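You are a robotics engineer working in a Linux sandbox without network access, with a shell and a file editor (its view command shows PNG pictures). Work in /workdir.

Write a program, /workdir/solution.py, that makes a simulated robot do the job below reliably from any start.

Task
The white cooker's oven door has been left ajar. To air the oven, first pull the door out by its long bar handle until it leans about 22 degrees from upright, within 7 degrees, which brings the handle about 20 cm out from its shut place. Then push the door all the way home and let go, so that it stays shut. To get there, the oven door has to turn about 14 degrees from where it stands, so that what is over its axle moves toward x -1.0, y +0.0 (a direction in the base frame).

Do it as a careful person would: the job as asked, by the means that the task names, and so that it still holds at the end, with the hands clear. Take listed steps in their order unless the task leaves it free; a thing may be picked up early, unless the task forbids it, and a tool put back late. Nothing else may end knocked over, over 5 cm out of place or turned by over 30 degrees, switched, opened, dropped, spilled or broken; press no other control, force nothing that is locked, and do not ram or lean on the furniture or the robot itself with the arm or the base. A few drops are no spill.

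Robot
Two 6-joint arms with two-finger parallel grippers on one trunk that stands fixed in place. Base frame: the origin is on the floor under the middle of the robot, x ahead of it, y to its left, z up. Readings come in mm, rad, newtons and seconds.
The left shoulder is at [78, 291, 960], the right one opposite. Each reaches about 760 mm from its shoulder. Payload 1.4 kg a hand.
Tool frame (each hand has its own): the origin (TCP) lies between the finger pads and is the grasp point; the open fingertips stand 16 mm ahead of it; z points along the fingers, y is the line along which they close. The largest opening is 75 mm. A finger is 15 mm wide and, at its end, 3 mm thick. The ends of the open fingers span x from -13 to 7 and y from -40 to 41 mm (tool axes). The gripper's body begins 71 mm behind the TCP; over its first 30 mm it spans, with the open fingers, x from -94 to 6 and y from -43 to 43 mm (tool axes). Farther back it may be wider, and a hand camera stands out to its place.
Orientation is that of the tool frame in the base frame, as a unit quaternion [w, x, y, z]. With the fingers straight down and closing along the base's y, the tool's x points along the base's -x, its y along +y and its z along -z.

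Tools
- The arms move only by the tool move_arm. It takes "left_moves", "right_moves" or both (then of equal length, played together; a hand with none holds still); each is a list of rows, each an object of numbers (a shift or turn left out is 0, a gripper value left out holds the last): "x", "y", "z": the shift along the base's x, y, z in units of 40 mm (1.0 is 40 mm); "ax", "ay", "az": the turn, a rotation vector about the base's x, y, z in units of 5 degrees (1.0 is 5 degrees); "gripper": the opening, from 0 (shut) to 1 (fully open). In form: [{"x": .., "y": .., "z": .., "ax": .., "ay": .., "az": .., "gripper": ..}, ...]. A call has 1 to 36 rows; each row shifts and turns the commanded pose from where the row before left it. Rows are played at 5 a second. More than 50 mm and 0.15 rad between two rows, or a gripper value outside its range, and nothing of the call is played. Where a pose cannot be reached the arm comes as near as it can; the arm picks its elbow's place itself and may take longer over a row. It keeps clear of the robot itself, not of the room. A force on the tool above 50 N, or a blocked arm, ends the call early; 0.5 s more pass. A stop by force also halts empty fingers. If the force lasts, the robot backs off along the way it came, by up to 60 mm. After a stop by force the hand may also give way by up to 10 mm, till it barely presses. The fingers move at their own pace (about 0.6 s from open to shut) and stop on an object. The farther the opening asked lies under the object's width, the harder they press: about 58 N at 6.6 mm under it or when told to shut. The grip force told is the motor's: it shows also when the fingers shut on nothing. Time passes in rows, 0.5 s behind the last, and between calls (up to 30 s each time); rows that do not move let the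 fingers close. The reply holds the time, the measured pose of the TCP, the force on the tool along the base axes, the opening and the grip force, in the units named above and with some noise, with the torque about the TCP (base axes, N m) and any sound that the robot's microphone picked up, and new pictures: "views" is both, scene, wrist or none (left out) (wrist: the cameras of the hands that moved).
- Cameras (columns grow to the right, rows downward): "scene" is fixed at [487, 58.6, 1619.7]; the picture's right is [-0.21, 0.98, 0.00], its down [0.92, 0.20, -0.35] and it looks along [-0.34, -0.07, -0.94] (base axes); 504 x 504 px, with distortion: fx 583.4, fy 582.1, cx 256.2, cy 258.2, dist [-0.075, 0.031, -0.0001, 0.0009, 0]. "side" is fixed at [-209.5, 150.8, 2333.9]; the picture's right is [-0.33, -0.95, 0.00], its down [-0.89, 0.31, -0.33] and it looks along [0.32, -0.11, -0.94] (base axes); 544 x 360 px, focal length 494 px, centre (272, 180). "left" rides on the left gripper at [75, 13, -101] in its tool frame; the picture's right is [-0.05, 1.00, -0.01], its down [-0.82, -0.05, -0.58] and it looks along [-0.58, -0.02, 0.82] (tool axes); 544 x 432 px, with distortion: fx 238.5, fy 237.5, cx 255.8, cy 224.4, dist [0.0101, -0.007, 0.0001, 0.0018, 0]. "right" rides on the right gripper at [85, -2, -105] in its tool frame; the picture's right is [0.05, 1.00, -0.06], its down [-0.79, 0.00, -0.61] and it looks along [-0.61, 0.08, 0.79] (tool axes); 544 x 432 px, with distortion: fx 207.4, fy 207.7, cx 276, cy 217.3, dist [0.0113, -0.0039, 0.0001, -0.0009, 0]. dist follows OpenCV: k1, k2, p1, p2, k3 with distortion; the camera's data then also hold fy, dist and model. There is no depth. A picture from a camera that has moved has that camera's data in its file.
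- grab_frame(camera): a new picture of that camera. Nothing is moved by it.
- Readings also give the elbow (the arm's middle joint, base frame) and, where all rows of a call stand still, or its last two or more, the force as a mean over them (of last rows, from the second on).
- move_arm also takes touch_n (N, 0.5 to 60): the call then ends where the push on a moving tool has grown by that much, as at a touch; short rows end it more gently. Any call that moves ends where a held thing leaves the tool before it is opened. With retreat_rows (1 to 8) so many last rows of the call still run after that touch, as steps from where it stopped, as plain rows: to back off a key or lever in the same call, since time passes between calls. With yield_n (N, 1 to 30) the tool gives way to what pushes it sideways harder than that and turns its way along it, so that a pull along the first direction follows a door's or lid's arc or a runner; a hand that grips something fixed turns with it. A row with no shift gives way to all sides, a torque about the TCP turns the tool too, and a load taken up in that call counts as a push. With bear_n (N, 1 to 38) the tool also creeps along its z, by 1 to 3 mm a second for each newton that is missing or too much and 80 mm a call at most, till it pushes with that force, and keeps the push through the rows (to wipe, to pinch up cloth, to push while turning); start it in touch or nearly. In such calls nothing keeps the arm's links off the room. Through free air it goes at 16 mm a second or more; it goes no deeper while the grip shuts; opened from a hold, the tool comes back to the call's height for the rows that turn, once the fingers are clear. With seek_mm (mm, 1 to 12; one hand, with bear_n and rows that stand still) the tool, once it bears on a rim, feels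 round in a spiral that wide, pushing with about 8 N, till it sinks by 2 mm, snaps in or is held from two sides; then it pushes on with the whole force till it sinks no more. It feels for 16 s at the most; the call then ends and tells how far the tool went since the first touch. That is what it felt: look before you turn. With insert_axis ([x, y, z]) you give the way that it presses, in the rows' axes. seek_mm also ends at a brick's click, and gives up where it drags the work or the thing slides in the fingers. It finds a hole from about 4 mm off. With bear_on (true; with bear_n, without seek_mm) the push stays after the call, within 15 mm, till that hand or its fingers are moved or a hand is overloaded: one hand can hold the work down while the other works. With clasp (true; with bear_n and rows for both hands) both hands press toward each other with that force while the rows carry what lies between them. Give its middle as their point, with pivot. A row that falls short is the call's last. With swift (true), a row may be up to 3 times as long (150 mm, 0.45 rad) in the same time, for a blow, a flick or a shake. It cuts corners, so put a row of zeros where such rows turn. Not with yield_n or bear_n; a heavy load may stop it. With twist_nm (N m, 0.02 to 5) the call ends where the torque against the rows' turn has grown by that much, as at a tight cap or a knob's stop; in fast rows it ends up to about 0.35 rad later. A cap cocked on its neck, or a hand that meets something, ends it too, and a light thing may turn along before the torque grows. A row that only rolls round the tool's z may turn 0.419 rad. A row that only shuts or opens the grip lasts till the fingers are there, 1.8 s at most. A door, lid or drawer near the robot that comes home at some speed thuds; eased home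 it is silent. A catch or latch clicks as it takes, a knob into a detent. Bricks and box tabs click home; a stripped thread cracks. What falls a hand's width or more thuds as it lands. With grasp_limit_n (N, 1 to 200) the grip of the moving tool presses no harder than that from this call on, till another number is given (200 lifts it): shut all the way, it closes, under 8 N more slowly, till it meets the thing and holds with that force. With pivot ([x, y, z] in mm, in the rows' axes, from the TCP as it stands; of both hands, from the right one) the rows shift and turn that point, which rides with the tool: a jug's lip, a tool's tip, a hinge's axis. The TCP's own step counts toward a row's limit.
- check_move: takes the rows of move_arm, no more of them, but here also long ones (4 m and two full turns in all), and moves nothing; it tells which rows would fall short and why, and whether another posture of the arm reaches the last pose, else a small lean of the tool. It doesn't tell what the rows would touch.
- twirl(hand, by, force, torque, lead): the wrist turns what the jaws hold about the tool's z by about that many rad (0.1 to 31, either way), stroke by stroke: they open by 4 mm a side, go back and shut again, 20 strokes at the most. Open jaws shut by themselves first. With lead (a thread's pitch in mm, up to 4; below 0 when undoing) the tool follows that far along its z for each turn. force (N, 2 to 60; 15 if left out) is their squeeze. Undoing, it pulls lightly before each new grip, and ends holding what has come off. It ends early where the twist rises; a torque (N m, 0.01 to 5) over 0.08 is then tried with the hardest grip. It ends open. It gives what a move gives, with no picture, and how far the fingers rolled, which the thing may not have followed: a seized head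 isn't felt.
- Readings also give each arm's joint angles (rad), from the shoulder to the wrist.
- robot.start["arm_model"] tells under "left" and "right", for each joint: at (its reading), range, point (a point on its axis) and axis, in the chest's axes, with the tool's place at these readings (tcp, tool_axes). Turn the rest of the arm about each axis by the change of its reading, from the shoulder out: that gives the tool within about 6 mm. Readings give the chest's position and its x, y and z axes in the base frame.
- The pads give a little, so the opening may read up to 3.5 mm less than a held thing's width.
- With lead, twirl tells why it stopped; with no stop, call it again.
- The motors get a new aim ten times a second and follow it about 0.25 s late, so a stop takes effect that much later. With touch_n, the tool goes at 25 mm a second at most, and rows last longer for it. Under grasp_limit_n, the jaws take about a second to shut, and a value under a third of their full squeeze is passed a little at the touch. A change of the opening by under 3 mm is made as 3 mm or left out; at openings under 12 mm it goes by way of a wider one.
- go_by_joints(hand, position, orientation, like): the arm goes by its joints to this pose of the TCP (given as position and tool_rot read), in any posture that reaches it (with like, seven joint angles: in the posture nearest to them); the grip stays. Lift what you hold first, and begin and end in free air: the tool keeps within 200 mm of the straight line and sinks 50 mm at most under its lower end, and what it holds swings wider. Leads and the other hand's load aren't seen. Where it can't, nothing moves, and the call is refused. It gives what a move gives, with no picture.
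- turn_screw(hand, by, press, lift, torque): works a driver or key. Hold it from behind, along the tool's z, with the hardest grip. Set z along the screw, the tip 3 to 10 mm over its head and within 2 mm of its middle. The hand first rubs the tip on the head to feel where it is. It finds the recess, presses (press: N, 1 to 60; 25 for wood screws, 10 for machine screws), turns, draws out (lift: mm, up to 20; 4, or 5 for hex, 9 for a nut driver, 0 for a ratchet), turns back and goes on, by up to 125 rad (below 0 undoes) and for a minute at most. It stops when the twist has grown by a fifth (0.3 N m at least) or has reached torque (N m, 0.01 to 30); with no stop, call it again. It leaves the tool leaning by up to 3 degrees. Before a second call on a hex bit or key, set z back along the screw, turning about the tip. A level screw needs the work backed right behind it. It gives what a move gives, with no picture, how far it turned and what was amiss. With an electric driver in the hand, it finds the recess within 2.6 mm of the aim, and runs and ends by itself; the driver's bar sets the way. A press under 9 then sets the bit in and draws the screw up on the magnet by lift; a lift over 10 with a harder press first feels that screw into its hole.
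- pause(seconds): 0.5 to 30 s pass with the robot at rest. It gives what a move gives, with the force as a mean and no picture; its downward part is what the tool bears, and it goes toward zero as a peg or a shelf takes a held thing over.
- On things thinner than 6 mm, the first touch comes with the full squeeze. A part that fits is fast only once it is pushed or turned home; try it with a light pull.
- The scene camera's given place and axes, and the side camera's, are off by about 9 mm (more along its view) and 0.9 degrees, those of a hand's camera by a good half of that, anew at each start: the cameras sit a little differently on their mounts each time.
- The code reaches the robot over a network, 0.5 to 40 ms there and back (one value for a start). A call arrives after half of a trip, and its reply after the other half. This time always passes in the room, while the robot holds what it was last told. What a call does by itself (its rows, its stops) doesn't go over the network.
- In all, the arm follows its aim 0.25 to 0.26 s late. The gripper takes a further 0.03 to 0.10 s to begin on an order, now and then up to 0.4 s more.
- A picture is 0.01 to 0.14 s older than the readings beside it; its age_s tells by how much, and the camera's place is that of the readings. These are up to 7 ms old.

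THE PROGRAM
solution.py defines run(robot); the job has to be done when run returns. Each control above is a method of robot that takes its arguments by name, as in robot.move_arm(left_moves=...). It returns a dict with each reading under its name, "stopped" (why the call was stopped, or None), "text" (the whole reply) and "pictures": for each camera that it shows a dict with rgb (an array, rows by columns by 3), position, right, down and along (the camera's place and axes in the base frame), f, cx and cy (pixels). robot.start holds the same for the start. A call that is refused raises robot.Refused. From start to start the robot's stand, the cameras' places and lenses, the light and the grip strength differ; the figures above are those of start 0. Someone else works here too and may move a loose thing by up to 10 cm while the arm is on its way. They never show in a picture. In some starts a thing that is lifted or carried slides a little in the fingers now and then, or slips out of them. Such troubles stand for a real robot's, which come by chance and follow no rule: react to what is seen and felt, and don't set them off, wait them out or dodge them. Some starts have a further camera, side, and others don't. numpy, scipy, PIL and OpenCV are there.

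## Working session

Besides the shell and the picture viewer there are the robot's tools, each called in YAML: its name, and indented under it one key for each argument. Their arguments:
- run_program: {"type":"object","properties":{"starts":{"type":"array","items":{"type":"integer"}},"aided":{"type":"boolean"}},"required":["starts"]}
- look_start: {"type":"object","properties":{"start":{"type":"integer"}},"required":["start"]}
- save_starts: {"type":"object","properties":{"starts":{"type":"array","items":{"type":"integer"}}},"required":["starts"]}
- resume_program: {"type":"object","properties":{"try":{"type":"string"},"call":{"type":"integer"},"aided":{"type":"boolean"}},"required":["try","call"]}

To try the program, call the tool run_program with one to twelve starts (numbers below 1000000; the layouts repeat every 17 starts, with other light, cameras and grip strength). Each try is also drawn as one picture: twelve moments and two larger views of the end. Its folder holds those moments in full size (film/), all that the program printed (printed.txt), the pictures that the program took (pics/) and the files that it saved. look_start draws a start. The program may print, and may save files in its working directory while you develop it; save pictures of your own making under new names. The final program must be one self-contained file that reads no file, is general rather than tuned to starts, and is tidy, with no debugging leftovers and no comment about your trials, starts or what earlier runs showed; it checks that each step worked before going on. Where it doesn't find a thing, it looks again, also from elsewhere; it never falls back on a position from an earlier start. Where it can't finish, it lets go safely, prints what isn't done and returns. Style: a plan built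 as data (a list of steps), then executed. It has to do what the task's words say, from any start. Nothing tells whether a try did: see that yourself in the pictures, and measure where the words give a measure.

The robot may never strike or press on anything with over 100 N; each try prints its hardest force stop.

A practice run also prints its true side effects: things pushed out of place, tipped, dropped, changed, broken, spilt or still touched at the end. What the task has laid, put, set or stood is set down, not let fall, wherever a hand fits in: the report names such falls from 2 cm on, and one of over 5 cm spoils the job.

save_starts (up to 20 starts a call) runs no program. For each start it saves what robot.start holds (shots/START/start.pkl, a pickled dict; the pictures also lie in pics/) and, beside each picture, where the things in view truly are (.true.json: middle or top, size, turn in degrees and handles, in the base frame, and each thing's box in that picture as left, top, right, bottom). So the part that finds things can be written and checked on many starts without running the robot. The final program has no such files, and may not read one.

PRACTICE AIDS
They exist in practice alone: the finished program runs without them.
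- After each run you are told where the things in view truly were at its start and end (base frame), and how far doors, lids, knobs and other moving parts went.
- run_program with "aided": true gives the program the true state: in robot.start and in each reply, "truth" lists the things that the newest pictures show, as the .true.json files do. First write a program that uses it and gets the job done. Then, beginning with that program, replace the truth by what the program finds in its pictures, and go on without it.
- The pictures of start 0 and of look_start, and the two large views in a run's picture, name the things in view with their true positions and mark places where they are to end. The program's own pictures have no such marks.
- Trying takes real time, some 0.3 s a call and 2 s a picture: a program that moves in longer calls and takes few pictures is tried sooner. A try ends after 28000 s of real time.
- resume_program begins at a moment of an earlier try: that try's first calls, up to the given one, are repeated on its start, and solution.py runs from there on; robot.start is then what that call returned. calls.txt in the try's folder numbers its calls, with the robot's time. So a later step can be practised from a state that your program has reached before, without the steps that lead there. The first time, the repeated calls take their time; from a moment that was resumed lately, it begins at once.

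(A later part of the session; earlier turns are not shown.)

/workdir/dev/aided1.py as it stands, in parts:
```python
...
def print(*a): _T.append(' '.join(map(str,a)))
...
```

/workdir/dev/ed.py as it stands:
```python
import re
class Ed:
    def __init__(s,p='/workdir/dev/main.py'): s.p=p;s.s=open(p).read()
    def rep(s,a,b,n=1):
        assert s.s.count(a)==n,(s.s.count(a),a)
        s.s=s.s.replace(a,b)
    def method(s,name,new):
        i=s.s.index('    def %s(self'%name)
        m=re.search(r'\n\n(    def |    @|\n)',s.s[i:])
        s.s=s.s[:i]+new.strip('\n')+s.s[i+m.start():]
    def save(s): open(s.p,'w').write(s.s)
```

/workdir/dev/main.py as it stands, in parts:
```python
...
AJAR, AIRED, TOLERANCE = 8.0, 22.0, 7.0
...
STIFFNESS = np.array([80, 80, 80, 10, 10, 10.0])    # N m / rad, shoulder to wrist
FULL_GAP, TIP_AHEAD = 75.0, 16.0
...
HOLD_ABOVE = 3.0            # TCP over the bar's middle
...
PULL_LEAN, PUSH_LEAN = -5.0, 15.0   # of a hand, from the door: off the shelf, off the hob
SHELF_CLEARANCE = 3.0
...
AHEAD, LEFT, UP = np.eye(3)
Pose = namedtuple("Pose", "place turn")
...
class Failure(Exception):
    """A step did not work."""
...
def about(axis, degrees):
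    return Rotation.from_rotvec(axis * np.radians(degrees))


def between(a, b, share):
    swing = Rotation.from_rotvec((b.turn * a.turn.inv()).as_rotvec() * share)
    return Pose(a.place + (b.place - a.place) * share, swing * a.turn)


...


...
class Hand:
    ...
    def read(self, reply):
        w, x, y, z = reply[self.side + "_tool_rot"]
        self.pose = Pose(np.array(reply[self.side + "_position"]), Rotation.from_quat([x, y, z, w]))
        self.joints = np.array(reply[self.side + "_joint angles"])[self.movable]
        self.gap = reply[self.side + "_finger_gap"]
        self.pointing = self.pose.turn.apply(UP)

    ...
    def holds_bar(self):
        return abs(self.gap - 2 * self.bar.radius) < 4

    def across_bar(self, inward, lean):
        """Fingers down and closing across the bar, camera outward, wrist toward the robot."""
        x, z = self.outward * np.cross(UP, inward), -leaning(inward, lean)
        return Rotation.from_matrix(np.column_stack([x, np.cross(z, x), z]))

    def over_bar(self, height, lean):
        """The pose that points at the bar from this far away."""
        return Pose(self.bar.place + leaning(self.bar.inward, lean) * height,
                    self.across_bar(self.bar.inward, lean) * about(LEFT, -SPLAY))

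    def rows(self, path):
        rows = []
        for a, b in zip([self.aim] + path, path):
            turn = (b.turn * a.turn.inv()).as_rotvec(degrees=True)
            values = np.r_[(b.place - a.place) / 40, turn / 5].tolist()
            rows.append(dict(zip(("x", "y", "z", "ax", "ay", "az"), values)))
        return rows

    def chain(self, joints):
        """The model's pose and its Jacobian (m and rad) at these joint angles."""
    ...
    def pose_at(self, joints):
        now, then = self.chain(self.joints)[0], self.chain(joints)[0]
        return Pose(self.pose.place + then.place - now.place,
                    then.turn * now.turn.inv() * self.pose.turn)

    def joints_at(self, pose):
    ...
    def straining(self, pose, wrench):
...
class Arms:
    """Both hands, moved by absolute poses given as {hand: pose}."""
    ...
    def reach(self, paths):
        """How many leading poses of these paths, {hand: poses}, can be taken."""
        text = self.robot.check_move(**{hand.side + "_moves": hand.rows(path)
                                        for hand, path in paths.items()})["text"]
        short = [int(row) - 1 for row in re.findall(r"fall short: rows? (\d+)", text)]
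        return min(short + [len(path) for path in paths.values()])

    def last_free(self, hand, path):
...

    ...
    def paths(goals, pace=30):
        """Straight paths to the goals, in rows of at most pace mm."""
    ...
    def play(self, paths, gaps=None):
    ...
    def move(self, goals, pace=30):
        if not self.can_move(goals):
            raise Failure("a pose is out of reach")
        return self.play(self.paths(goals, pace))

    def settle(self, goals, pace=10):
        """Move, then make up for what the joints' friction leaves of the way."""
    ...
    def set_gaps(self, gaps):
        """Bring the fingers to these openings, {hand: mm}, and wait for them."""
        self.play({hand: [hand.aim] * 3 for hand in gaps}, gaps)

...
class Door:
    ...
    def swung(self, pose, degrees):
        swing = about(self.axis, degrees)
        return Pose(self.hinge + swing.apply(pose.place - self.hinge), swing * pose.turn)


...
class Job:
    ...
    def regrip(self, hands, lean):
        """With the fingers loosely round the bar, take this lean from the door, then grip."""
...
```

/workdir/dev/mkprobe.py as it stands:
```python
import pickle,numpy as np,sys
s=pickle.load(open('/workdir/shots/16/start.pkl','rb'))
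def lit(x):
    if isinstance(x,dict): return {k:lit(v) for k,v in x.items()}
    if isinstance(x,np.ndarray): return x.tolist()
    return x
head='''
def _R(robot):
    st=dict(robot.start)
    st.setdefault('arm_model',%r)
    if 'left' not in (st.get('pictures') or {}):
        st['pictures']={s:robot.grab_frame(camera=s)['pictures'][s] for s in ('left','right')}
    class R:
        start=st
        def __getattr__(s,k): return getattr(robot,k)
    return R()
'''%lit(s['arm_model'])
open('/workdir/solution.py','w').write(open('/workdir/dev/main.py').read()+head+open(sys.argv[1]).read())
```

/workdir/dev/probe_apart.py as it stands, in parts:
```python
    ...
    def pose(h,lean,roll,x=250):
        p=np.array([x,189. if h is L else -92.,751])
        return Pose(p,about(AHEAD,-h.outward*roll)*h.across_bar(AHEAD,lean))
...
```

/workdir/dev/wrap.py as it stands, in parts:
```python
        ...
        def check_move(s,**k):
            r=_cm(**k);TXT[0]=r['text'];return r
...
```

```bash
cd /workdir && cp dev/main.py dev/main_v2.py && python - <<'EOF'
import sys; sys.path.insert(0,'dev')
from ed import Ed
e=Ed()
e.rep('''FINEST_ROW = 3.0            # a shorter row may fall short without being told of
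''','''FINEST_ROW = 4.0            # a row may fall short by less without that being told
HAND_LENGTH = 150.0         # weighs a turn against a shift
SHORTFALL = re.compile(r"(\\w+) hand out of reach.*?row (\\d+):.*?by ([\\d.]+) mm and ([\\d.]+) rad")
''')
e.rep('''def leaning(inward, lean):''','''def distance(a, b):
    return np.linalg.norm(b.place - a.place) + HAND_LENGTH * (b.turn * a.turn.inv()).magnitude()


def leaning(inward, lean):''')
e.method('straining','''    def straining(self, pose, wrench):
        """Shares of a wrench, from none to a row past the whole, and the aims at which
        the soft arm stands at a pose and exerts them."""
        joints = self.joints_at(pose)
        give = self.chain(joints)[1].T @ wrench / STIFFNESS
        length = np.linalg.norm(self.pose_at(joints + give).place - pose.place)
        count = int(np.clip(length / FINEST_ROW, 1, 34))
        shares = np.arange(count + 2) / count
        return shares, [self.pose_at(joints + give * share) for share in shares]
''')
e.method('last_free','''    def last_free(self, hand, path):
        """The index of the path's last pose that is in reach with a row to spare, or -1."""
        return max(self.reach({hand: path}) - 2, -1)
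''')
e.method('play','''    def play(self, paths, gaps=None):
        moves = {hand.side + "_moves": hand.rows(path) for hand, path in paths.items()}
        for hand, gap in (gaps or {}).items():
            moves[hand.side + "_moves"][0]["gripper"] = float(np.clip(gap / FULL_GAP, 0, 1))
        reply = self.robot.move_arm(**moves)
        for hand in self.hands:
            hand.read(reply)
        # A row that falls short is the call's last, and the aims stay where they got to.
        shortfalls = SHORTFALL.findall(reply["text"])
        played = min((int(row) for _, row, _, _ in shortfalls), default=None)
        missing = {side: float(mm) + HAND_LENGTH * float(rad) for side, _, mm, rad in shortfalls}
        for hand, path in paths.items():
            before, last = ([hand.aim] + path[:played])[-2:]
            share = min(missing.get(hand.side, 0) / max(distance(before, last), 1), 1)
            hand.aim = hand.pose if reply["stopped"] else between(last, before, share)
        # A lost hold shows in the opening, which the steps check themselves.
        if reply["stopped"] and "left the tool" not in reply["stopped"]:
            raise Failure(f"the arm {reply['stopped']}")
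        return reply
''')
e.rep('''        self.holding = list(hands)
''','''        self.holding, self.hold_lean = list(hands), lean
''')
e.rep('''        self.home_angle = self.effort = 0.0
''','''        self.home_angle = self.hold_lean = self.effort = 0.0
''')
e.rep('''        wanted, goals = self.effort, {}
''','''        lean = max(before + degrees, AJAR) + self.hold_lean
        wanted, goals = self.effort, {}
''')
e.rep('''                hand.lead = self.door.swung(hand.pose, degrees)
''','''                hand.lead = Pose(self.door.swung(hand.pose, degrees).place,
                                 hand.over_bar(HOLD_ABOVE, lean).turn)
''')
e.rep("for i in range(14)])","for i in range(11)])")
e.save()
EOF
cat dev/main.py dev/wrap.py > solution.py; python -c "import ast;ast.parse(open('solution.py').read())"; grep -n "def room" -A 45 dev/main.py
```

```text
607:    def room(self, hand):
608-        """Degrees that the door may open before this hand comes too near the robot."""
609-        step = np.degrees(FINEST_ROW / self.door.radius)
610-        free = self.arms.last_free(hand, [self.door.swung(hand.pose, step * i) for i in range(11)])
611-        return step * free - np.degrees(SHELF_CLEARANCE / self.door.radius)
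612-
613-    def door_force(self):
614-        """What the hands together pull the door out with; a push is below zero."""
615-        spin = self.door.axis * 1000 / self.door.radius
616-        return sum(hand.force_along(np.r_[self.door.outward(hand.pose.place), spin])
617-                   for hand in self.holding)
618-
619-    def swing(self, degrees):
620-        """Lead the door on by an angle with the force that it has taken so far; after a stall,
621-        try the same step harder. What one hand has no room to strain for is left to the other."""
622-        way, before = np.sign(degrees), self.angle
623-        if not self.latched:
624-            self.effort = max(way * self.door_force(), 10 * self.stalls)
625-        lean = max(before + degrees, AJAR) + self.hold_lean
626-        wanted, goals = self.effort, {}
627-        for index, hand in enumerate(self.holding):
628-            force = min(wanted / (len(self.holding) - index), MOST_FORCE)
629-            # In a pull the pads' hold on the round bar takes some torque off the wrist.
630-            torque = np.clip(0.08 * way * force, 0, 0.7)
631-            wrench = np.r_[self.door.outward(hand.pose.place) * way * force, self.door.axis * torque]
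632-            if not self.stalls:
633-                hand.lead = Pose(self.door.swung(hand.pose, degrees).place,
634-                                 hand.over_bar(HOLD_ABOVE, lean).turn)
635-            shares, aims = hand.straining(hand.lead, wrench)
636-            free = max(self.arms.last_free(hand, aims), 0)
637-            goals[hand] = aims[free]
638-            wanted -= force * shares[free]
639-        reply = self.arms.play(self.arms.paths(goals, 8))
640-        self.follow_door()
641-        self.stalls = self.stalls + 1 if (self.angle - before) / degrees < 0.25 else 0
642-        if way < 0 and "click" in str(reply.get("heard")):
643-            self.latched, self.stalls = True, 0
644-
645-    def relax(self):
646-        """Take the strain out of the arms, so that nothing springs when the fingers open."""
647-        self.stalls = 0
648-        for _ in range(2):
649-            self.arms.play(self.arms.paths({hand: hand.pose for hand in self.holding}, 15))
650-        self.follow_door()
651-
652-    def pull_open(self):
```

run_program:
  starts: [118,108,106,135,117,9,14,113]
  aided: true

```text
start 118: the program ran to its end; ended at 98 s after 194 calls; force stops 0; side effects: none; picture: runs/021_start118/film.png
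truly, at the start (base frame, mm): oven door middle [456.0, 54.0, 555.0], turned to 8.0 degrees (shut 0.0, open 88.0); dutch oven lid middle [678.0, -140.0, 1004.0], turned -90.0 degrees; dutch oven middle [678.0, -140.0, 928.0], turned -55.0 degrees
truly, at the end (base frame, mm): oven door middle [496.0, 54.0, 556.0], turned to -0.0 degrees (shut 0.0, open 88.0); dutch oven lid middle [678.0, -140.0, 1004.0], turned -90.0 degrees; dutch oven middle [678.0, -140.0, 928.0], turned -55.0 degrees
truly, parts that move: oven door turns from 0 (shut) to 88 (open) degrees: 8 at the start, -0 to 20.3 on the way, -0 at the end; upper oven rack slides from 0 (shut) to 272 (open) mm: 0 at the start, 0 to 0 on the way, 0 at the end
At its widest the door leaned 20.6 degrees.
The oven is aired and its door is shut.

start 108: the program ran to its end; ended at 97 s after 182 calls; force stops 0; side effects: none; picture: runs/021_start108/film.png
truly, at the start (base frame, mm): oven door middle [412.0, 5.0, 585.0], turned to 8.0 degrees (shut 0.0, open 88.0); dutch oven lid middle [611.0, -213.0, 1038.0], turned -96.0 degrees; dutch oven middle [611.0, -213.0, 960.0], turned -61.0 degrees
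truly, at the end (base frame, mm): oven door middle [452.0, 1.0, 585.0], turned to -0.0 degrees (shut 0.0, open 88.0); dutch oven lid middle [611.0, -213.0, 1038.0], turned -96.0 degrees; dutch oven middle [611.0, -213.0, 960.0], turned -61.0 degrees
truly, parts that move: oven door turns from 0 (shut) to 88 (open) degrees: 8 at the start, -0 to 16.8 on the way, -0 at the end; narrow base cabinet door turns from 0 (shut) to 100 (open) degrees: 0 at the start, 0 to 0 on the way, 0 at the end; upper oven rack slides from 0 (shut) to 273 (open) mm: 0 at the start, 0 to 0 on the way, 0 at the end
At its widest the door leaned 16.3 degrees.
The oven is aired and its door is shut.

start 106: the program ran to its end; ended at 97 s after 159 calls; force stops 0; side effects: none; picture: runs/021_start106/film.png
truly, at the start (base frame, mm): oven door middle [431.0, 46.0, 584.0], turned to 8.0 degrees (shut 0.0, open 88.0); dutch oven middle [632.0, -170.0, 959.0], turned -61.0 degrees; dutch oven lid middle [632.0, -170.0, 1037.0], turned -96.0 degrees
truly, at the end (base frame, mm): oven door middle [471.0, 42.0, 585.0], turned to -0.0 degrees (shut 0.0, open 88.0); dutch oven middle [632.0, -170.0, 959.0], turned -61.0 degrees; dutch oven lid middle [632.0, -170.0, 1037.0], turned -96.0 degrees
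truly, parts that move: oven door turns from 0 (shut) to 88 (open) degrees: 8 at the start, -0 to 17.9 on the way, -0 at the end; upper oven rack slides from 0 (shut) to 273 (open) mm: 0 at the start, 0 to 0 on the way, 0 at the end
At its widest the door leaned 17.6 degrees.
The oven is aired and its door is shut.

start 135: the program ran to its end; ended at 103 s after 201 calls; force stops 0; side effects: none; picture: runs/021_start135/film.png
truly, at the start (base frame, mm): oven door middle [456.0, 54.0, 555.0], turned to 8.0 degrees (shut 0.0, open 88.0); dutch oven lid middle [678.0, -140.0, 1004.0], turned -90.0 degrees; dutch oven middle [678.0, -140.0, 928.0], turned -55.0 degrees
truly, at the end (base frame, mm): oven door middle [496.0, 54.0, 556.0], turned to -0.0 degrees (shut 0.0, open 88.0); dutch oven lid middle [678.0, -140.0, 1004.0], turned -90.0 degrees; dutch oven middle [678.0, -140.0, 928.0], turned -55.0 degrees
truly, parts that move: oven door turns from 0 (shut) to 88 (open) degrees: 8 at the start, -0 to 20.5 on the way, -0 at the end; upper oven rack slides from 0 (shut) to 272 (open) mm: 0 at the start, 0 to 0 on the way, 0 at the end
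At its widest the door leaned 20.9 degrees.
The oven is aired and its door is shut.

start 117: the program ran to its end; ended at 95 s after 158 calls; force stops 0; side effects: none; picture: runs/021_start117/film.png
truly, at the start (base frame, mm): oven door middle [491.0, 58.0, 593.0], turned to 8.0 degrees (shut 0.0, open 88.0)
truly, at the end (base frame, mm): oven door middle [533.0, 57.0, 593.0], turned to -0.0 degrees (shut 0.0, open 88.0); dutch oven middle [718.0, -152.0, 984.0], turned -56.0 degrees; dutch oven lid middle [718.0, -152.0, 1064.0], turned -91.0 degrees
truly, parts that move: oven door turns from 0 (shut) to 88 (open) degrees: 8 at the start, -0 to 21.9 on the way, -0 at the end
At its widest the door leaned 21.7 degrees.
The oven is aired and its door is shut.

start 9: the program ran to its end; ended at 88 s after 157 calls; force stops 0; side effects: none; picture: runs/021_start9/film.png
truly, at the start (base frame, mm): oven door middle [452.0, 123.0, 569.0], turned to 8.0 degrees (shut 0.0, open 88.0); dutch oven middle [691.0, -54.0, 944.0], turned -50.0 degrees; dutch oven lid middle [691.0, -54.0, 1020.0], turned -85.0 degrees
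truly, at the end (base frame, mm): oven door middle [493.0, 126.0, 569.0], turned to -0.0 degrees (shut 0.0, open 88.0); dutch oven middle [691.0, -54.0, 944.0], turned -50.0 degrees; dutch oven lid middle [691.0, -54.0, 1020.0], turned -85.0 degrees
truly, parts that move: oven door turns from 0 (shut) to 88 (open) degrees: 8 at the start, -0 to 20.3 on the way, -0 at the end; upper oven rack slides from 0 (shut) to 274 (open) mm: 0 at the start, 0 to 0 on the way, 0 at the end; end base cabinet drawer slides from 0 (shut) to 402 (open) mm: 0 at the start, 0 to 0 on the way, 0 at the end
At its widest the door leaned 20.7 degrees.
The oven is aired and its door is shut.

start 14: the program ran to its end; ended at 90 s after 158 calls; force stops 0; side effects: none; picture: runs/021_start14/film.png
truly, at the start (base frame, mm): oven door middle [453.0, 47.0, 595.0], turned to 8.0 degrees (shut 0.0, open 88.0); dutch oven middle [687.0, -154.0, 986.0], turned -54.0 degrees; dutch oven lid middle [687.0, -154.0, 1066.0], turned -89.0 degrees
truly, at the end (base frame, mm): oven door middle [494.0, 47.0, 596.0], turned to -0.0 degrees (shut 0.0, open 88.0); dutch oven middle [687.0, -154.0, 986.0], turned -54.0 degrees; dutch oven lid middle [687.0, -154.0, 1066.0], turned -89.0 degrees
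truly, parts that move: oven door turns from 0 (shut) to 88 (open) degrees: 8 at the start, -0 to 20.9 on the way, -0 at the end
At its widest the door leaned 21.0 degrees.
The oven is aired and its door is shut.

start 113: the program ran to its end; ended at 101 s after 170 calls; force stops 0; side effects: none; picture: runs/021_start113/film.png
truly, at the start (base frame, mm): oven door middle [499.0, 108.0, 599.0], turned to 8.0 degrees (shut 0.0, open 88.0)
truly, at the end (base frame, mm): oven door middle [541.0, 113.0, 599.0], turned to -0.0 degrees (shut 0.0, open 88.0)
truly, parts that move: oven door turns from 0 (shut) to 88 (open) degrees: 8 at the start, -0 to 23.1 on the way, -0 at the end; upper oven rack slides from 0 (shut) to 286 (open) mm: 0 at the start, 0 to 0 on the way, 0 at the end
At its widest the door leaned 23.0 degrees.
The oven is aired and its door is shut.
```

```bash
cd /workdir && grep -c -E "short by|other arm" runs/021_*/trace.txt; for s in 108 106; do echo == $s; grep -E "pull_open|ease_back/swing|push_home/swing" runs/021_start$s/trace.txt | sed -E 's/\["the arm.*//; s/ g[0-9.]+ F\[[^]]*\]//g' | cut -c1-160; done; for f in runs/021_*/trace.txt; do echo $f $(grep "push_home/relax" $f | tail -1 | grep -oE " F-?[0-9]+ |ln-?[0-9]+"); done
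```

```text
runs/021_start106/trace.txt:0
runs/021_start108/trace.txt:0
runs/021_start113/trace.txt:0
runs/021_start117/trace.txt:0
runs/021_start118/trace.txt:0
runs/021_start135/trace.txt:0
runs/021_start14/trace.txt:0
runs/021_start9/trace.txt:0
== 108
pull_open/swing t42 est9.5 F19 true9.4 | l [322 256 820] e[10 -2 3] ln6 sp5 | r [294 1 823] e[8 0 3] ln6 sp6 
pull_open/swing t44 est12.0 F12 true11.6 | l [298 257 813] e[58 -15 11] ln7 sp5 | r [271 3 816] e[36 7 10] ln8 sp5 
pull_open/swing t45 est14.2 F15 true14.0 | l [278 260 806] e[37 -9 10] ln9 sp5 | r [252 6 810] e[23 5 8] ln10 sp5 
  short pull_open/room ['right'] 10/11 
  short pull_open/swing ['right'] 6/8 
  short pull_open/swing ['left'] 12/18 
pull_open/swing t47 est16.4 F11 true16.3 | r [232 8 802] e[19 3 7] ln13 sp5 | l [258 262 799] e[39 -11 12] ln12 sp5 
  short pull_open/room ['right'] 5/11 
  short pull_open/room ['left'] 7/11 
  short pull_open/swing ['right'] 3/6 
  short pull_open/swing ['left'] 8/18 
pull_open/swing t48 est16.8 F16 true16.7 | r [229 8 801] e[10 0 4] ln13 sp5 | l [255 262 798] e[28 -7 10] ln12 sp5 
  short pull_open/room ['right'] 4/11 
  short pull_open/room ['left'] 7/11 
  short pull_open/swing ['right'] 4/8 
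  short pull_open/swing ['left'] 9/25 
pull_open/swing t48 est16.9 F12 true16.8 | r [228 8 801] e[13 1 5] ln13 sp5 | l [254 262 798] e[31 -9 10] ln12 sp5 
  short pull_open/room ['right'] 4/11 
  short pull_open/room ['left'] 6/11 
  short pull_open/swing ['right'] 4/7 
  short pull_open/swing ['left'] 9/17 
pull_open/swing t49 est16.9 F12 true16.8 | r [228 8 801] e[12 1 5] ln13 sp5 | l [254 262 798] e[31 -8 10] ln12 sp5 
  short pull_open/room ['right'] 4/11 
  short pull_open/room ['left'] 6/11 
  short pull_open/swing ['right'] 4/11 
  short pull_open/swing ['left'] 9/35 
pull_open/swing t50 est16.9 F10 true16.8 | r [228 8 801] e[12 1 5] ln13 sp5 | l [254 262 798] e[30 -8 10] ln12 sp5 
  short pull_open/room ['right'] 4/11 
  short pull_open/room ['left'] 6/11 
  short pull_open/swing ['right'] 4/17 
  short pull_open/swing ['left'] 8/36 
pull_open/swing t51 est16.9 F8 true16.8 | r [228 8 801] e[12 1 5] ln13 sp5 | l [254 262 798] e[29 -8 9] ln12 sp5 
  short pull_open/room ['right'] 4/11 
  short pull_open/room ['left'] 6/11 
  short pull_open/swing ['right'] 4/23 
  short pull_open/swing ['left'] 8/36 
pull_open/swing t52 est16.9 F8 true16.8 | r [228 8 801] e[12 1 5] ln13 sp5 | l [254 262 798] e[29 -8 9] ln12 sp5 
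  short pull_open/room ['right'] 4/11 
  short pull_open/room ['left'] 6/11 
pull_open/relax t53 est16.6 F3 true16.8 | r [230 8 801] e[2 -1 0] ln14 sp5 | l [257 262 798] e[2 0 1] ln13 sp5 
pull_open/relax t53 est16.6 F-0 true16.8 | r [230 8 801] e[0 0 0] ln14 sp5 | l [257 264 798] e[0 1 0] ln13 sp5 
ease_back/swing t56 est15.8 F-22 true16.1 | r [238 6 803] e[-10 0 -5] ln10 sp5 | l [264 263 800] e[-11 1 -6] ln7 sp5 
ease_back/swing t59 est13.9 F-28 true14.4 | r [255 4 809] e[-55 -6 -25] ln9 sp5 | l [282 263 806] e[-87 21 -45] ln8 sp5 
ease_back/swing t61 est10.5 F-25 true10.9 | r [286 1 819] e[-58 -9 -28] ln9 sp6 | l [313 259 818] e[-94 20 -53] ln9 sp5 
push_home/swing t70 est10.6 F-27 true10.6 | r [285 0 817] e[-9 -1 -4] ln25 sp4 | l [311 259 816] e[-10 2 -4] ln23 sp5 
push_home/swing t74 est9.0 F-25 true9.3 | r [299 -2 822] e[-53 -3 -38] ln25 sp5 | l [326 259 823] e[-87 25 -79] ln25 sp4 
push_home/swing t75 est6.8 F-30 true6.9 | r [320 -4 827] e[-48 -3 -35] ln24 sp6 | l [347 256 828] e[-78 19 -69] ln24 sp5 
push_home/swing t77 est2.6 F-18 true2.5 | r [359 -9 835] e[-42 -3 -40] ln27 sp6 | l [386 251 838] e[-73 17 -82] ln28 sp5 
push_home/swing t78 est0.2 F-45 true-0.0 | r [382 -11 838] e[-34 -2 -25] ln26 sp6 | l [408 249 839] e[-52 12 -47] ln26 sp5 click
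push_home/swing t80 est-0.0 F-59 true-0.0 | r [384 -12 837] e[-56 0 -29] ln23 sp5 | l [410 250 838] e[-72 14 -49] ln21 sp4 
== 106
pull_open/swing t41 est9.5 F20 true9.4 | l [338 255 811] e[10 -2 2] ln6 sp5 | r [306 -3 817] e[8 1 3] ln6 sp6 
pull_open/swing t44 est12.0 F12 true11.6 | l [315 258 804] e[65 -14 12] ln7 sp5 | r [284 -1 810] e[40 8 11] ln8 sp5 
pull_open/swing t45 est14.2 F17 true13.9 | l [296 260 798] e[40 -10 10] ln10 sp5 | r [264 2 804] e[24 5 8] ln10 sp5 
pull_open/swing t47 est16.7 F12 true16.3 | l [275 263 789] e[52 -14 13] ln12 sp5 | r [241 3 795] e[27 5 10] ln12 sp4 
  short pull_open/room ['right'] 7/11 
  short pull_open/swing ['right'] 3/7 
  short pull_open/swing ['left'] 10/21 
pull_open/swing t48 est18.0 F12 true17.9 | r [230 4 790] e[8 0 3] ln14 sp4 | l [263 264 783] e[34 -10 11] ln13 sp5 
  short pull_open/room ['right'] 3/11 
  short pull_open/room ['left'] 7/11 
pull_open/relax t49 est17.8 F1 true17.9 | r [232 3 790] e[2 -1 0] ln14 sp4 | l [265 264 784] e[2 0 1] ln14 sp5 
pull_open/relax t50 est17.8 F-0 true17.9 | r [232 3 790] e[0 0 0] ln14 sp4 | l [265 263 784] e[0 0 0] ln14 sp5 
ease_back/swing t53 est17.2 F-29 true17.4 | r [238 2 792] e[-11 1 -6] ln10 sp5 | l [269 264 787] e[-13 2 -4] ln9 sp5 
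ease_back/swing t57 est14.2 F-23 true14.6 | r [265 -2 803] e[-59 -8 -32] ln11 sp5 | l [296 261 798] e[-103 25 -63] ln12 sp5 
ease_back/swing t58 est11.2 F-28 true11.5 | r [292 -4 812] e[-51 -8 -25] ln8 sp6 | l [322 258 807] e[-85 19 -45] ln9 sp5 
push_home/swing t68 est11.3 F-19 true11.3 | r [291 -3 811] e[-9 0 -4] ln25 sp4 | l [321 259 807] e[-11 2 -3] ln23 sp5 
push_home/swing t71 est10.6 F-24 true10.8 | r [297 -4 814] e[-46 -3 -29] ln25 sp4 | l [327 258 810] e[-75 19 -56] ln24 sp5 
push_home/swing t73 est8.8 F-23 true9.1 | r [313 -6 819] e[-52 -2 -36] ln24 sp5 | l [343 257 815] e[-84 20 -72] ln24 sp5 
push_home/swing t74 est7.0 F-27 true7.2 | r [330 -8 823] e[-51 -2 -35] ln23 sp6 | l [359 255 819] e[-80 19 -68] ln23 sp5 
push_home/swing t76 est3.7 F-13 true3.8 | r [361 -11 830] e[-48 -2 -39] ln25 sp6 | l [389 250 826] e[-78 17 -79] ln26 sp5 
push_home/swing t77 est1.6 F-15 true1.6 | r [380 -13 833] e[-27 -1 -20] ln24 sp6 | l [409 249 828] e[-42 10 -34] ln24 sp5 
push_home/swing t79 est-0.0 F-24 true-0.0 | r [397 -15 834] e[-35 -1 -22] ln23 sp6 | l [424 248 830] e[-50 11 -38] ln23 sp5 click
push_home/swing t80 est-0.1 F-48 true-0.0 | r [398 -15 834] e[-50 1 -24] ln22 sp5 | l [425 248 830] e[-64 12 -39] ln21 sp5 
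runs/021_start106/trace.txt F-0 ln21 ln20
runs/021_start108/trace.txt F-2 ln22 ln20
runs/021_start113/trace.txt F0 ln21 ln19
runs/021_start117/trace.txt F1 ln20 ln21
runs/021_start118/trace.txt F-1 ln21 ln21
runs/021_start135/trace.txt F-4 ln21 ln21
runs/021_start14/trace.txt F-2 ln21 ln21
runs/021_start9/trace.txt F-0 ln21 ln20
```

```bash
cd /workdir && cat > dev/probe_lean.py <<'EOF'
def run(robot):
    arms=Arms(_R(robot));L,R=arms.hands
    arms.set_gaps(dict.fromkeys(arms.hands,21))
    arms.move({L:Pose(np.array([300,330,900.]),L.across_bar(AHEAD,12))})
    for h,y in ((R,8),(L,262)):
      if h is L: arms.move({R:Pose(np.array([300,-200,900.]),R.across_bar(AHEAD,12))})
      arms.move({h:Pose(np.array([290,y,800.]),h.across_bar(AHEAD,8))})
      for yaw in (-6,0):
        inw=about(UP,yaw).apply(AHEAD)
        for z in (750,800):
            out=[]
            for lean in (16,12,8,4,0,-4):
                t=h.across_bar(inw,lean)*about(LEFT,-5)
                txt=robot.check_move(**{h.side+'_moves':h.rows([Pose(np.array([290.-10*i,y,z]),t) for i in range(14)])})['text']
                m=re.search(r'row (\d+): ([^;]*); short by ([\d.]+)',txt)
                out.append('%d:%.0f%s'%(lean,300-10*int(m[1])+float(m[3]),'' if 'body' in m[2] else '('+m[2][:12]+')'))
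            print(h.side,yaw,z,*out)
EOF
python dev/mkprobe.py dev/probe_lean.py
```

```text
(no output)
```

resume_program:
  try: "015_start118"
  call: 274

```text
start 118: the program ran to its end; ended at 158 s after 59 calls; force stops 0; side effects: none; picture: runs/022_start118/film.png
truly, at the start (base frame, mm): oven door middle [456.0, 54.0, 555.0], turned to 8.0 degrees (shut 0.0, open 88.0); dutch oven lid middle [678.0, -140.0, 1004.0], turned -90.0 degrees; dutch oven middle [678.0, -140.0, 928.0], turned -55.0 degrees
truly, at the end (base frame, mm): oven door middle [496.0, 54.0, 556.0], turned to -0.0 degrees (shut 0.0, open 88.0); dutch oven middle [678.0, -140.0, 928.0], turned -55.0 degrees; dutch oven lid middle [678.0, -140.0, 1004.0], turned -90.0 degrees
truly, parts that move: oven door turns from 0 (shut) to 88 (open) degrees: 8 at the start, -0 to 8 on the way, -0 at the end
right -6 750 16:225 12:219 8:214 4:209 0:202 -4:199
right -6 800 16:220 12:214 8:210 4:206 0:202 -4:199
right 0 750 16:232 12:226 8:220 4:215 0:209 -4:202
right 0 800 16:220 12:215 8:210 4:206 0:201 -4:197
left -6 750 16:239 12:234 8:228 4:223 0:216 -4:211
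left -6 800 16:227 12:223 8:219 4:214 0:209 -4:204
left 0 750 16:232 12:226 8:220 4:215 0:209 -4:202
left 0 800 16:220 12:215 8:210 4:206 0:201 -4:197
```

```bash
cd /workdir && cp dev/main.py dev/main_v3.py && python - <<'EOF'
import sys; sys.path.insert(0,'dev')
from ed import Ed
e=Ed()
e.rep('''PULL_LEAN, PUSH_LEAN = -5.0, 15.0   # of a hand, from the door: off the shelf, off the hob
''','''PULL_LEAN, PUSH_LEAN = 3.0, 24.0    # of a hand: off the shelf, off the hob
PULL_LAG, PUSH_LAG = 12.0, 5.0      # by which it may lean less than the door, off its top edge
''')
e.method('swung','''    def swung(self, place, degrees):
        return self.hinge + about(self.axis, degrees).apply(place - self.hinge)
''')
e.method('regrip','''    def regrip(self, hands, lean):
        """With the fingers loosely round the bar, take this lean, then grip."""
        self.holding = []
        self.arms.set_gaps(dict.fromkeys(hands, 2 * self.bar.radius + 7))
        self.arms.settle({hand: hand.over_bar(HOLD_ABOVE, max(lean, self.angle - PUSH_LAG))
                          for hand in hands})
        self.arms.set_gaps(dict.fromkeys(hands, 0))
        if not all(hand.holds_bar() for hand in hands):
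            raise Failure("the fingers did not close on the bar")
        self.holding, self.hold_lean = list(hands), lean
''')
e.method('room','''    def led_on(self, hand, degrees):
        """A holding hand's pose once the door has swung on; it rolls on the bar to keep its lean."""
        lean = max(self.hold_lean, self.angle + degrees - (PUSH_LAG if degrees < 0 else PULL_LAG))
        return Pose(self.door.swung(hand.pose.place, degrees), hand.over_bar(HOLD_ABOVE, lean).turn)

    def room(self, hand):
        """Degrees that the door may open before this hand comes too near the robot."""
        step = np.degrees(FINEST_ROW / self.door.radius)
        free = self.arms.last_free(hand, [self.led_on(hand, step * i) for i in range(11)])
        return step * free - np.degrees(SHELF_CLEARANCE / self.door.radius)
''')
e.rep('''        lean = max(before + degrees, AJAR) + self.hold_lean
''','')
e.rep('''                hand.lead = Pose(self.door.swung(hand.pose, degrees).place,
                                 hand.over_bar(HOLD_ABOVE, lean).turn)
''','''                hand.lead = self.led_on(hand, degrees)
''')
e.save()
EOF
cat dev/main.py dev/wrap.py > solution.py; python -c "import ast;ast.parse(open('solution.py').read())"; grep -n "class Door" -A 26 dev/main.py
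```

```text
423:class Door:
424-    """The door's hinge, reckoned from where the bar is while the door leans by an angle."""
425-
426-    def __init__(self, place, inward, angle):
427-        self.inward, self.axis = inward, np.cross(inward, UP)
428-        self.radius = SWING_PER_HEIGHT * place[2]
429-        self.hinge = place - leaning(inward, angle + BAR_LEAD) * self.radius
430-
431-    def angle(self, place):
432-        spoke = place - self.hinge
433-        return np.degrees(np.arctan2(-spoke @ self.inward, spoke[2])) - BAR_LEAD
434-
435-    def bar_at(self, angle):
436-        return self.hinge + leaning(self.inward, angle + BAR_LEAD) * self.radius
437-
438-    def outward(self, place):
439-        return unit(np.cross(self.axis, place - self.hinge))
440-
441-    def swung(self, place, degrees):
442-        return self.hinge + about(self.axis, degrees).apply(place - self.hinge)
443-
444-
445-# ---------------------------------------------------------------- the job
446-
447-class Job:
448-    """The steps, and what they have found out. Each raises Failure if it did not work."""
449-
```

run_program:
  starts: [118,108,106,23,117,9,14,113]
  aided: true

```text
start 118: the program ran to its end; ended at 99 s after 199 calls; force stops 0; side effects: none; picture: runs/023_start118/film.png
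truly, at the start (base frame, mm): oven door middle [456.0, 54.0, 555.0], turned to 8.0 degrees (shut 0.0, open 88.0); dutch oven lid middle [678.0, -140.0, 1004.0], turned -90.0 degrees; dutch oven middle [678.0, -140.0, 928.0], turned -55.0 degrees
truly, at the end (base frame, mm): oven door middle [496.0, 54.0, 556.0], turned to -0.0 degrees (shut 0.0, open 88.0); dutch oven lid middle [678.0, -140.0, 1004.0], turned -90.0 degrees; dutch oven middle [678.0, -140.0, 928.0], turned -55.0 degrees
truly, parts that move: oven door turns from 0 (shut) to 88 (open) degrees: 8 at the start, -0 to 21.3 on the way, -0 at the end; upper oven rack slides from 0 (shut) to 272 (open) mm: 0 at the start, 0 to 0 on the way, 0 at the end
At its widest the door leaned 21.7 degrees.
The oven is aired and its door is shut.

start 108: the program ran to its end; ended at 167 s after 337 calls; force stops 0; side effects: none; picture: runs/023_start108/film.png
truly, at the start (base frame, mm): oven door middle [412.0, 5.0, 585.0], turned to 8.0 degrees (shut 0.0, open 88.0); dutch oven lid middle [611.0, -213.0, 1038.0], turned -96.0 degrees; dutch oven middle [611.0, -213.0, 960.0], turned -61.0 degrees
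truly, at the end (base frame, mm): oven door middle [452.0, 1.0, 585.0], turned to -0.0 degrees (shut 0.0, open 88.0); dutch oven lid middle [611.0, -213.0, 1038.0], turned -96.0 degrees; dutch oven middle [611.0, -213.0, 960.0], turned -61.0 degrees
truly, parts that move: oven door turns from 0 (shut) to 88 (open) degrees: 8 at the start, -0 to 16.6 on the way, -0 at the end; narrow base cabinet door turns from 0 (shut) to 100 (open) degrees: 0 at the start, 0 to 0 on the way, 0 at the end; upper oven rack slides from 0 (shut) to 273 (open) mm: 0 at the start, 0 to 0 on the way, 0 at the end
Could not pull the door out: the door came out to only 13 degrees.
At its widest the door leaned 16.0 degrees.
The oven is aired and its door is shut.

start 106: the program ran to its end; ended at 102 s after 184 calls; force stops 0; side effects: none; picture: runs/023_start106/film.png
truly, at the start (base frame, mm): oven door middle [431.0, 46.0, 584.0], turned to 8.0 degrees (shut 0.0, open 88.0); dutch oven middle [632.0, -170.0, 959.0], turned -61.0 degrees; dutch oven lid middle [632.0, -170.0, 1037.0], turned -96.0 degrees
truly, at the end (base frame, mm): oven door middle [471.0, 42.0, 585.0], turned to -0.0 degrees (shut 0.0, open 88.0); dutch oven middle [632.0, -170.0, 959.0], turned -61.0 degrees; dutch oven lid middle [632.0, -170.0, 1037.0], turned -96.0 degrees
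truly, parts that move: oven door turns from 0 (shut) to 88 (open) degrees: 8 at the start, -0 to 17.9 on the way, -0 at the end; upper oven rack slides from 0 (shut) to 273 (open) mm: 0 at the start, 0 to 0 on the way, 0 at the end
At its widest the door leaned 17.6 degrees.
The oven is aired and its door is shut.

start 23: the program ran to its end; ended at 102 s after 195 calls; force stops 0; side effects: none; picture: runs/023_start23/film.png
truly, at the start (base frame, mm): oven door middle [412.0, 5.0, 585.0], turned to 8.0 degrees (shut 0.0, open 88.0); dutch oven middle [610.0, -213.0, 960.0], turned -61.0 degrees; dutch oven lid middle [610.0, -213.0, 1038.0], turned -96.0 degrees
truly, at the end (base frame, mm): oven door middle [452.0, 1.0, 585.0], turned to -0.0 degrees (shut 0.0, open 88.0); dutch oven middle [610.0, -213.0, 960.0], turned -61.0 degrees; dutch oven lid middle [610.0, -213.0, 1038.0], turned -96.0 degrees; flask lid middle [644.0, 484.0, 937.0], turned -96.0 degrees
truly, parts that move: oven door turns from 0 (shut) to 88 (open) degrees: 8 at the start, -0 to 17.2 on the way, -0 at the end; narrow base cabinet door turns from 0 (shut) to 100 (open) degrees: 0 at the start, 0 to 0 on the way, 0 at the end; upper oven rack slides from 0 (shut) to 273 (open) mm: 0 at the start, 0 to 0 on the way, 0 at the end
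At its widest the door leaned 17.0 degrees.
The oven is aired and its door is shut.

start 117: the program ran to its end; ended at 104 s after 193 calls; force stops 0; side effects: none; picture: runs/023_start117/film.png
truly, at the start (base frame, mm): oven door middle [491.0, 58.0, 593.0], turned to 8.0 degrees (shut 0.0, open 88.0)
truly, at the end (base frame, mm): oven door middle [533.0, 57.0, 593.0], turned to -0.0 degrees (shut 0.0, open 88.0); dutch oven middle [718.0, -152.0, 984.0], turned -56.0 degrees; dutch oven lid middle [718.0, -152.0, 1064.0], turned -91.0 degrees
truly, parts that move: oven door turns from 0 (shut) to 88 (open) degrees: 8 at the start, -0 to 23 on the way, -0 at the end
At its widest the door leaned 22.6 degrees.
The oven is aired and its door is shut.

start 9: the program ran to its end; ended at 90 s after 154 calls; force stops 0; side effects: none; picture: runs/023_start9/film.png
truly, at the start (base frame, mm): oven door middle [452.0, 123.0, 569.0], turned to 8.0 degrees (shut 0.0, open 88.0); dutch oven middle [691.0, -54.0, 944.0], turned -50.0 degrees; dutch oven lid middle [691.0, -54.0, 1020.0], turned -85.0 degrees
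truly, at the end (base frame, mm): oven door middle [493.0, 126.0, 569.0], turned to -0.0 degrees (shut 0.0, open 88.0); dutch oven middle [691.0, -54.0, 944.0], turned -50.0 degrees; dutch oven lid middle [691.0, -54.0, 1020.0], turned -85.0 degrees
truly, parts that move: oven door turns from 0 (shut) to 88 (open) degrees: 8 at the start, -0 to 21.3 on the way, -0 at the end; upper oven rack slides from 0 (shut) to 274 (open) mm: 0 at the start, 0 to 0 on the way, 0 at the end; end base cabinet drawer slides from 0 (shut) to 402 (open) mm: 0 at the start, 0 to 0 on the way, 0 at the end
At its widest the door leaned 21.4 degrees.
The oven is aired and its door is shut.

start 14: the program ran to its end; ended at 91 s after 171 calls; force stops 0; side effects: none; picture: runs/023_start14/film.png
truly, at the start (base frame, mm): oven door middle [453.0, 47.0, 595.0], turned to 8.0 degrees (shut 0.0, open 88.0); dutch oven middle [687.0, -154.0, 986.0], turned -54.0 degrees; dutch oven lid middle [687.0, -154.0, 1066.0], turned -89.0 degrees
truly, at the end (base frame, mm): oven door middle [494.0, 47.0, 596.0], turned to -0.0 degrees (shut 0.0, open 88.0); dutch oven middle [687.0, -154.0, 986.0], turned -54.0 degrees; dutch oven lid middle [687.0, -154.0, 1066.0], turned -89.0 degrees
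truly, parts that move: oven door turns from 0 (shut) to 88 (open) degrees: 8 at the start, -0 to 20.5 on the way, -0 at the end
At its widest the door leaned 20.5 degrees.
The oven is aired and its door is shut.

start 113: the program ran to its end; ended at 103 s after 191 calls; force stops 0; side effects: none; picture: runs/023_start113/film.png
truly, at the start (base frame, mm): oven door middle [499.0, 108.0, 599.0], turned to 8.0 degrees (shut 0.0, open 88.0)
truly, at the end (base frame, mm): oven door middle [541.0, 113.0, 599.0], turned to -0.0 degrees (shut 0.0, open 88.0)
truly, parts that move: oven door turns from 0 (shut) to 88 (open) degrees: 8 at the start, -0 to 21.9 on the way, -0 at the end; upper oven rack slides from 0 (shut) to 286 (open) mm: 0 at the start, 0 to 0 on the way, 0 at the end
At its widest the door leaned 21.7 degrees.
The oven is aired and its door is shut.
```

```bash
cd /workdir && grep -c -E "short by|other arm" runs/023_*/trace.txt; for s in 108 106; do echo == $s; grep -E "pull_open" runs/023_start$s/trace.txt | sed -E 's/the arm would meet //; s/ g[0-9.]+ F\[[^]]*\]//g' | cut -c1-170 | head -60; done
```

```text
runs/023_start106/trace.txt:0
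runs/023_start108/trace.txt:0
runs/023_start113/trace.txt:0
runs/023_start117/trace.txt:0
runs/023_start118/trace.txt:0
runs/023_start14/trace.txt:0
runs/023_start23/trace.txt:0
runs/023_start9/trace.txt:0
== 108
pull_open/swing t40 est9.1 F17 true8.9 | l [326 256 821] e[14 -3 4] ln5 sp5 | r [298 0 820] e[12 0 4] ln5 sp6 
pull_open/swing t43 est10.4 F15 true10.0 | l [313 256 817] e[59 -13 11] ln5 sp5 | r [286 0 817] e[42 5 11] ln6 sp5 
pull_open/swing t44 est11.4 F18 true11.0 | l [304 257 815] e[58 -12 12] ln6 sp5 | r [277 1 815] e[42 5 12] ln7 sp5 
pull_open/swing t45 est12.5 F12 true12.1 | l [293 258 812] e[66 -14 12] ln6 sp5 | r [267 2 812] e[46 6 13] ln8 sp5 
pull_open/swing t46 est13.1 F14 true12.8 | l [288 259 810] e[51 -9 12] ln6 sp5 | r [262 3 810] e[38 3 12] ln8 sp5 
pull_open/swing t47 est13.2 F16 true12.8 | l [288 259 810] e[59 -12 13] ln6 sp5 | r [261 3 810] e[42 4 13] ln8 sp5 
pull_open/swing t48 est13.5 F13 true13.1 | l [285 259 809] e[75 -17 13] ln6 sp5 | r [258 2 809] e[51 7 14] ln8 sp4 
  short pull_open/swing ['left'] 22/28 ["the robot's body"]
  short pull_open/swing ['right'] 14/22 ["the robot's body"]
pull_open/swing t49 est14.0 F9 true13.5 | l [280 260 806] e[88 -20 10] ln5 sp5 | r [254 3 807] e[57 10 13] ln8 sp4 
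  short pull_open/swing ['left'] 21/36 ["the robot's body"]
  short pull_open/swing ['right'] 14/24 ["the robot's body"]
pull_open/swing t50 est13.9 F11 true13.5 | l [281 259 807] e[90 -20 10] ln5 sp5 | r [254 3 807] e[57 10 13] ln8 sp4 
pull_open/relax t52 est13.5 F2 true13.5 | l [286 261 808] e[5 1 2] ln6 sp4 | r [258 4 808] e[4 1 1] ln9 sp5 
pull_open/relax t53 est13.4 F1 true13.5 | l [286 260 808] e[0 0 0] ln6 sp4 | r [259 3 808] e[1 -1 0] ln9 sp5 
pull_open/swing t107 est10.8 F11 true10.6 | l [310 253 816] e[17 -3 6] ln6 sp5 | r [282 -4 817] e[15 0 6] ln6 sp6 
pull_open/swing t108 est11.7 F12 true11.3 | l [301 253 814] e[46 -10 11] ln6 sp4 | r [274 -3 815] e[35 2 11] ln7 sp6 
pull_open/swing t109 est12.4 F19 true12.1 | l [294 254 812] e[52 -11 11] ln6 sp4 | r [267 -3 813] e[38 3 11] ln7 sp5 
pull_open/swing t110 est13.6 F8 true13.2 | l [284 255 808] e[67 -16 12] ln6 sp4 | r [257 -2 810] e[46 6 13] ln8 sp5 
pull_open/swing t112 est14.1 F20 true13.9 | l [278 255 806] e[39 -8 11] ln7 sp4 | r [252 0 808] e[30 2 10] ln9 sp5 
  short pull_open/swing ['right'] 10/11 ["the robot's body"]
pull_open/swing t114 est14.8 F6 true14.5 | l [272 256 804] e[70 -17 13] ln7 sp3 | r [246 -1 806] e[42 6 12] ln9 sp5 
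pull_open/swing t115 est15.5 F16 true15.4 | l [266 257 802] e[34 -6 11] ln8 sp4 | r [239 1 804] e[26 2 10] ln10 sp5 
  short pull_open/room ['right'] 9/11 ["the robot's body"]
  short pull_open/swing ['right'] 4/9 ["the robot's body"]
  short pull_open/swing ['left'] 11/26 ["the robot's body"]
pull_open/swing t116 est16.3 F14 true16.1 | r [233 2 801] e[23 0 9] ln11 sp5 | l [258 258 799] e[50 -12 13] ln9 sp4 
  short pull_open/room ['right'] 8/11 ["the robot's body"]
  short pull_open/room ['left'] 10/11 ["the robot's body"]
  short pull_open/swing ['right'] 3/7 ["the robot's body"]
  short pull_open/swing ['left'] 8/23 ["the robot's body"]
pull_open/swing t117 est16.6 F19 true16.5 | r [230 2 800] e[21 -1 9] ln11 sp5 | l [256 258 798] e[40 -9 12] ln9 sp4 
  short pull_open/room ['right'] 7/11 ["the robot's body"]
  short pull_open/room ['left'] 9/11 ["the robot's body"]
  short pull_open/swing ['right'] 3/10 ["the robot's body"]
  short pull_open/swing ['left'] 8/34 ["the robot's body"]
pull_open/swing t118 est16.7 F16 true16.6 | r [229 2 800] e[20 -1 8] ln11 sp5 | l [255 258 798] e[40 -9 12] ln9 sp4 
  short pull_open/room ['right'] 7/11 ["the robot's body"]
  short pull_open/room ['left'] 9/11 ["the robot's body"]
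  short pull_open/swing ['right'] 3/10 ["the robot's body"]
  short pull_open/swing ['left'] 8/36 ["the robot's body"]
pull_open/swing t119 est16.7 F16 true16.6 | r [229 2 800] e[20 -1 8] ln11 sp5 | l [255 258 798] e[39 -9 12] ln9 sp4 
  short pull_open/room ['right'] 7/11 ["the robot's body"]
  short pull_open/room ['left'] 9/11 ["the robot's body"]
  short pull_open/swing ['right'] 3/16 ["the robot's body"]
  short pull_open/swing ['left'] 8/36 ["the robot's body"]
pull_open/swing t120 est16.7 F15 true16.6 | r [229 2 799] e[20 -1 8] ln11 sp5 | l [255 258 798] e[41 -9 13] ln9 sp4 
  short pull_open/room ['right'] 7/11 ["the robot's body"]
  short pull_open/room ['left'] 9/11 ["the robot's body"]
  short pull_open/swing ['right'] 3/22 ["the robot's body"]
  short pull_open/swing ['left'] 8/36 ["the robot's body"]
pull_open/swing t120 est16.7 F15 true16.6 | r [229 2 799] e[20 -1 8] ln11 sp5 | l [255 258 798] e[41 -9 13] ln9 sp4 
  short pull_open/room ['right'] 7/11 ["the robot's body"]
  short pull_open/room ['left'] 9/11 ["the robot's body"]
pull_open/relax t122 est16.4 F1 true16.6 | r [232 1 800] e[3 -1 1] ln11 sp5 | l [258 259 799] e[3 1 1] ln10 sp3 
pull_open/relax t122 est16.3 F-1 true16.6 | r [232 1 800] e[0 0 0] ln12 sp5 | l [258 259 799] e[0 0 0] ln10 sp3 
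== 106
pull_open/swing t41 est9.0 F23 true8.8 | l [343 256 811] e[15 -3 4] ln5 sp5 | r [312 -2 818] e[13 0 5] ln5 sp5 
pull_open/swing t44 est10.8 F21 true10.3 | l [326 258 807] e[82 -17 10] ln4 sp5 | r [294 -1 814] e[55 8 12] ln5 sp4 
pull_open/swing t45 est12.5 F24 true12.0 | l [311 260 802] e[77 -16 11] ln4 sp5 | r [279 0 809] e[51 8 13] ln6 sp4 
pull_open/swing t47 est14.4 F17 true13.9 | l [294 262 797] e[83 -18 10] ln4 sp5 | r [262 2 803] e[52 10 13] ln7 sp4 
pull_open/swing t48 est16.2 F12 true15.8 | l [278 264 790] e[58 -13 10] ln6 sp5 | r [246 4 797] e[35 6 11] ln8 sp4 
  short pull_open/room ['right'] 10/11 ["the robot's body"]
  short pull_open/swing ['right'] 5/7 ["the robot's body"]
  short pull_open/swing ['left'] 12/15 ["the robot's body"]
pull_open/swing t49 est17.8 F12 true17.5 | r [232 5 791] e[20 2 8] ln10 sp4 | l [265 265 784] e[48 -12 11] ln8 sp5 
  short pull_open/room ['right'] 6/11 ["the robot's body"]
  short pull_open/swing ['right'] 4/7 ["the robot's body"]
  short pull_open/swing ['left'] 11/17 ["the robot's body"]
pull_open/swing t50 est18.1 F17 true17.8 | r [229 6 790] e[17 1 7] ln10 sp4 | l [262 265 783] e[45 -11 12] ln8 sp5 
  short pull_open/room ['right'] 6/11 ["the robot's body"]
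  short pull_open/room ['left'] 10/11 ["the robot's body"]
  short pull_open/swing ['right'] 4/9 ["the robot's body"]
  short pull_open/swing ['left'] 11/29 ["the robot's body"]
pull_open/swing t51 est18.1 F16 true17.8 | r [229 6 790] e[17 1 7] ln10 sp4 | l [262 265 783] e[45 -10 11] ln8 sp5 
  short pull_open/room ['right'] 6/11 ["the robot's body"]
  short pull_open/room ['left'] 10/11 ["the robot's body"]
  short pull_open/swing ['right'] 4/11 ["the robot's body"]
  short pull_open/swing ['left'] 11/35 ["the robot's body"]
pull_open/swing t52 est18.1 F14 true17.9 | r [229 6 790] e[17 1 7] ln10 sp4 | l [262 265 783] e[45 -10 11] ln8 sp5 
  short pull_open/room ['right'] 6/11 ["the robot's body"]
  short pull_open/room ['left'] 10/11 ["the robot's body"]
  short pull_open/swing ['right'] 4/17 ["the robot's body"]
  short pull_open/swing ['left'] 10/36 ["the robot's body"]
pull_open/swing t53 est18.1 F13 true17.9 | r [229 6 790] e[17 1 7] ln10 sp4 | l [262 265 783] e[44 -10 11] ln8 sp5 
  short pull_open/room ['right'] 6/11 ["the robot's body"]
  short pull_open/room ['left'] 10/11 ["the robot's body"]
  short pull_open/swing ['right'] 4/23 ["the robot's body"]
  short pull_open/swing ['left'] 10/36 ["the robot's body"]
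pull_open/swing t54 est18.1 F13 true17.9 | r [229 6 790] e[17 1 7] ln10 sp4 | l [262 265 783] e[44 -10 11] ln8 sp5 
  short pull_open/room ['right'] 6/11 ["the robot's body"]
  short pull_open/room ['left'] 10/11 ["the robot's body"]
pull_open/relax t55 est17.9 F-2 true17.9 | r [231 5 791] e[2 -1 0] ln11 sp4 | l [264 265 784] e[2 0 0] ln9 sp5 
pull_open/relax t56 est17.8 F0 true17.9 | r [232 4 791] e[1 0 0] ln11 sp4 | l [264 265 784] e[0 0 0] ln9 sp5 
```

```bash
cd /workdir && cp dev/main_v3.py dev/main.py && sed -i 's/^PULL_LEAN, PUSH_LEAN = -5.0, 15.0   #/PULL_LEAN, PUSH_LEAN = -10.0, 15.0  #/' dev/main.py && grep -n "^PULL_LEAN" dev/main.py && cat dev/main.py dev/wrap.py > solution.py
```

```text
41:PULL_LEAN, PUSH_LEAN = -10.0, 15.0  # of a hand, from the door: off the shelf, off the hob
```

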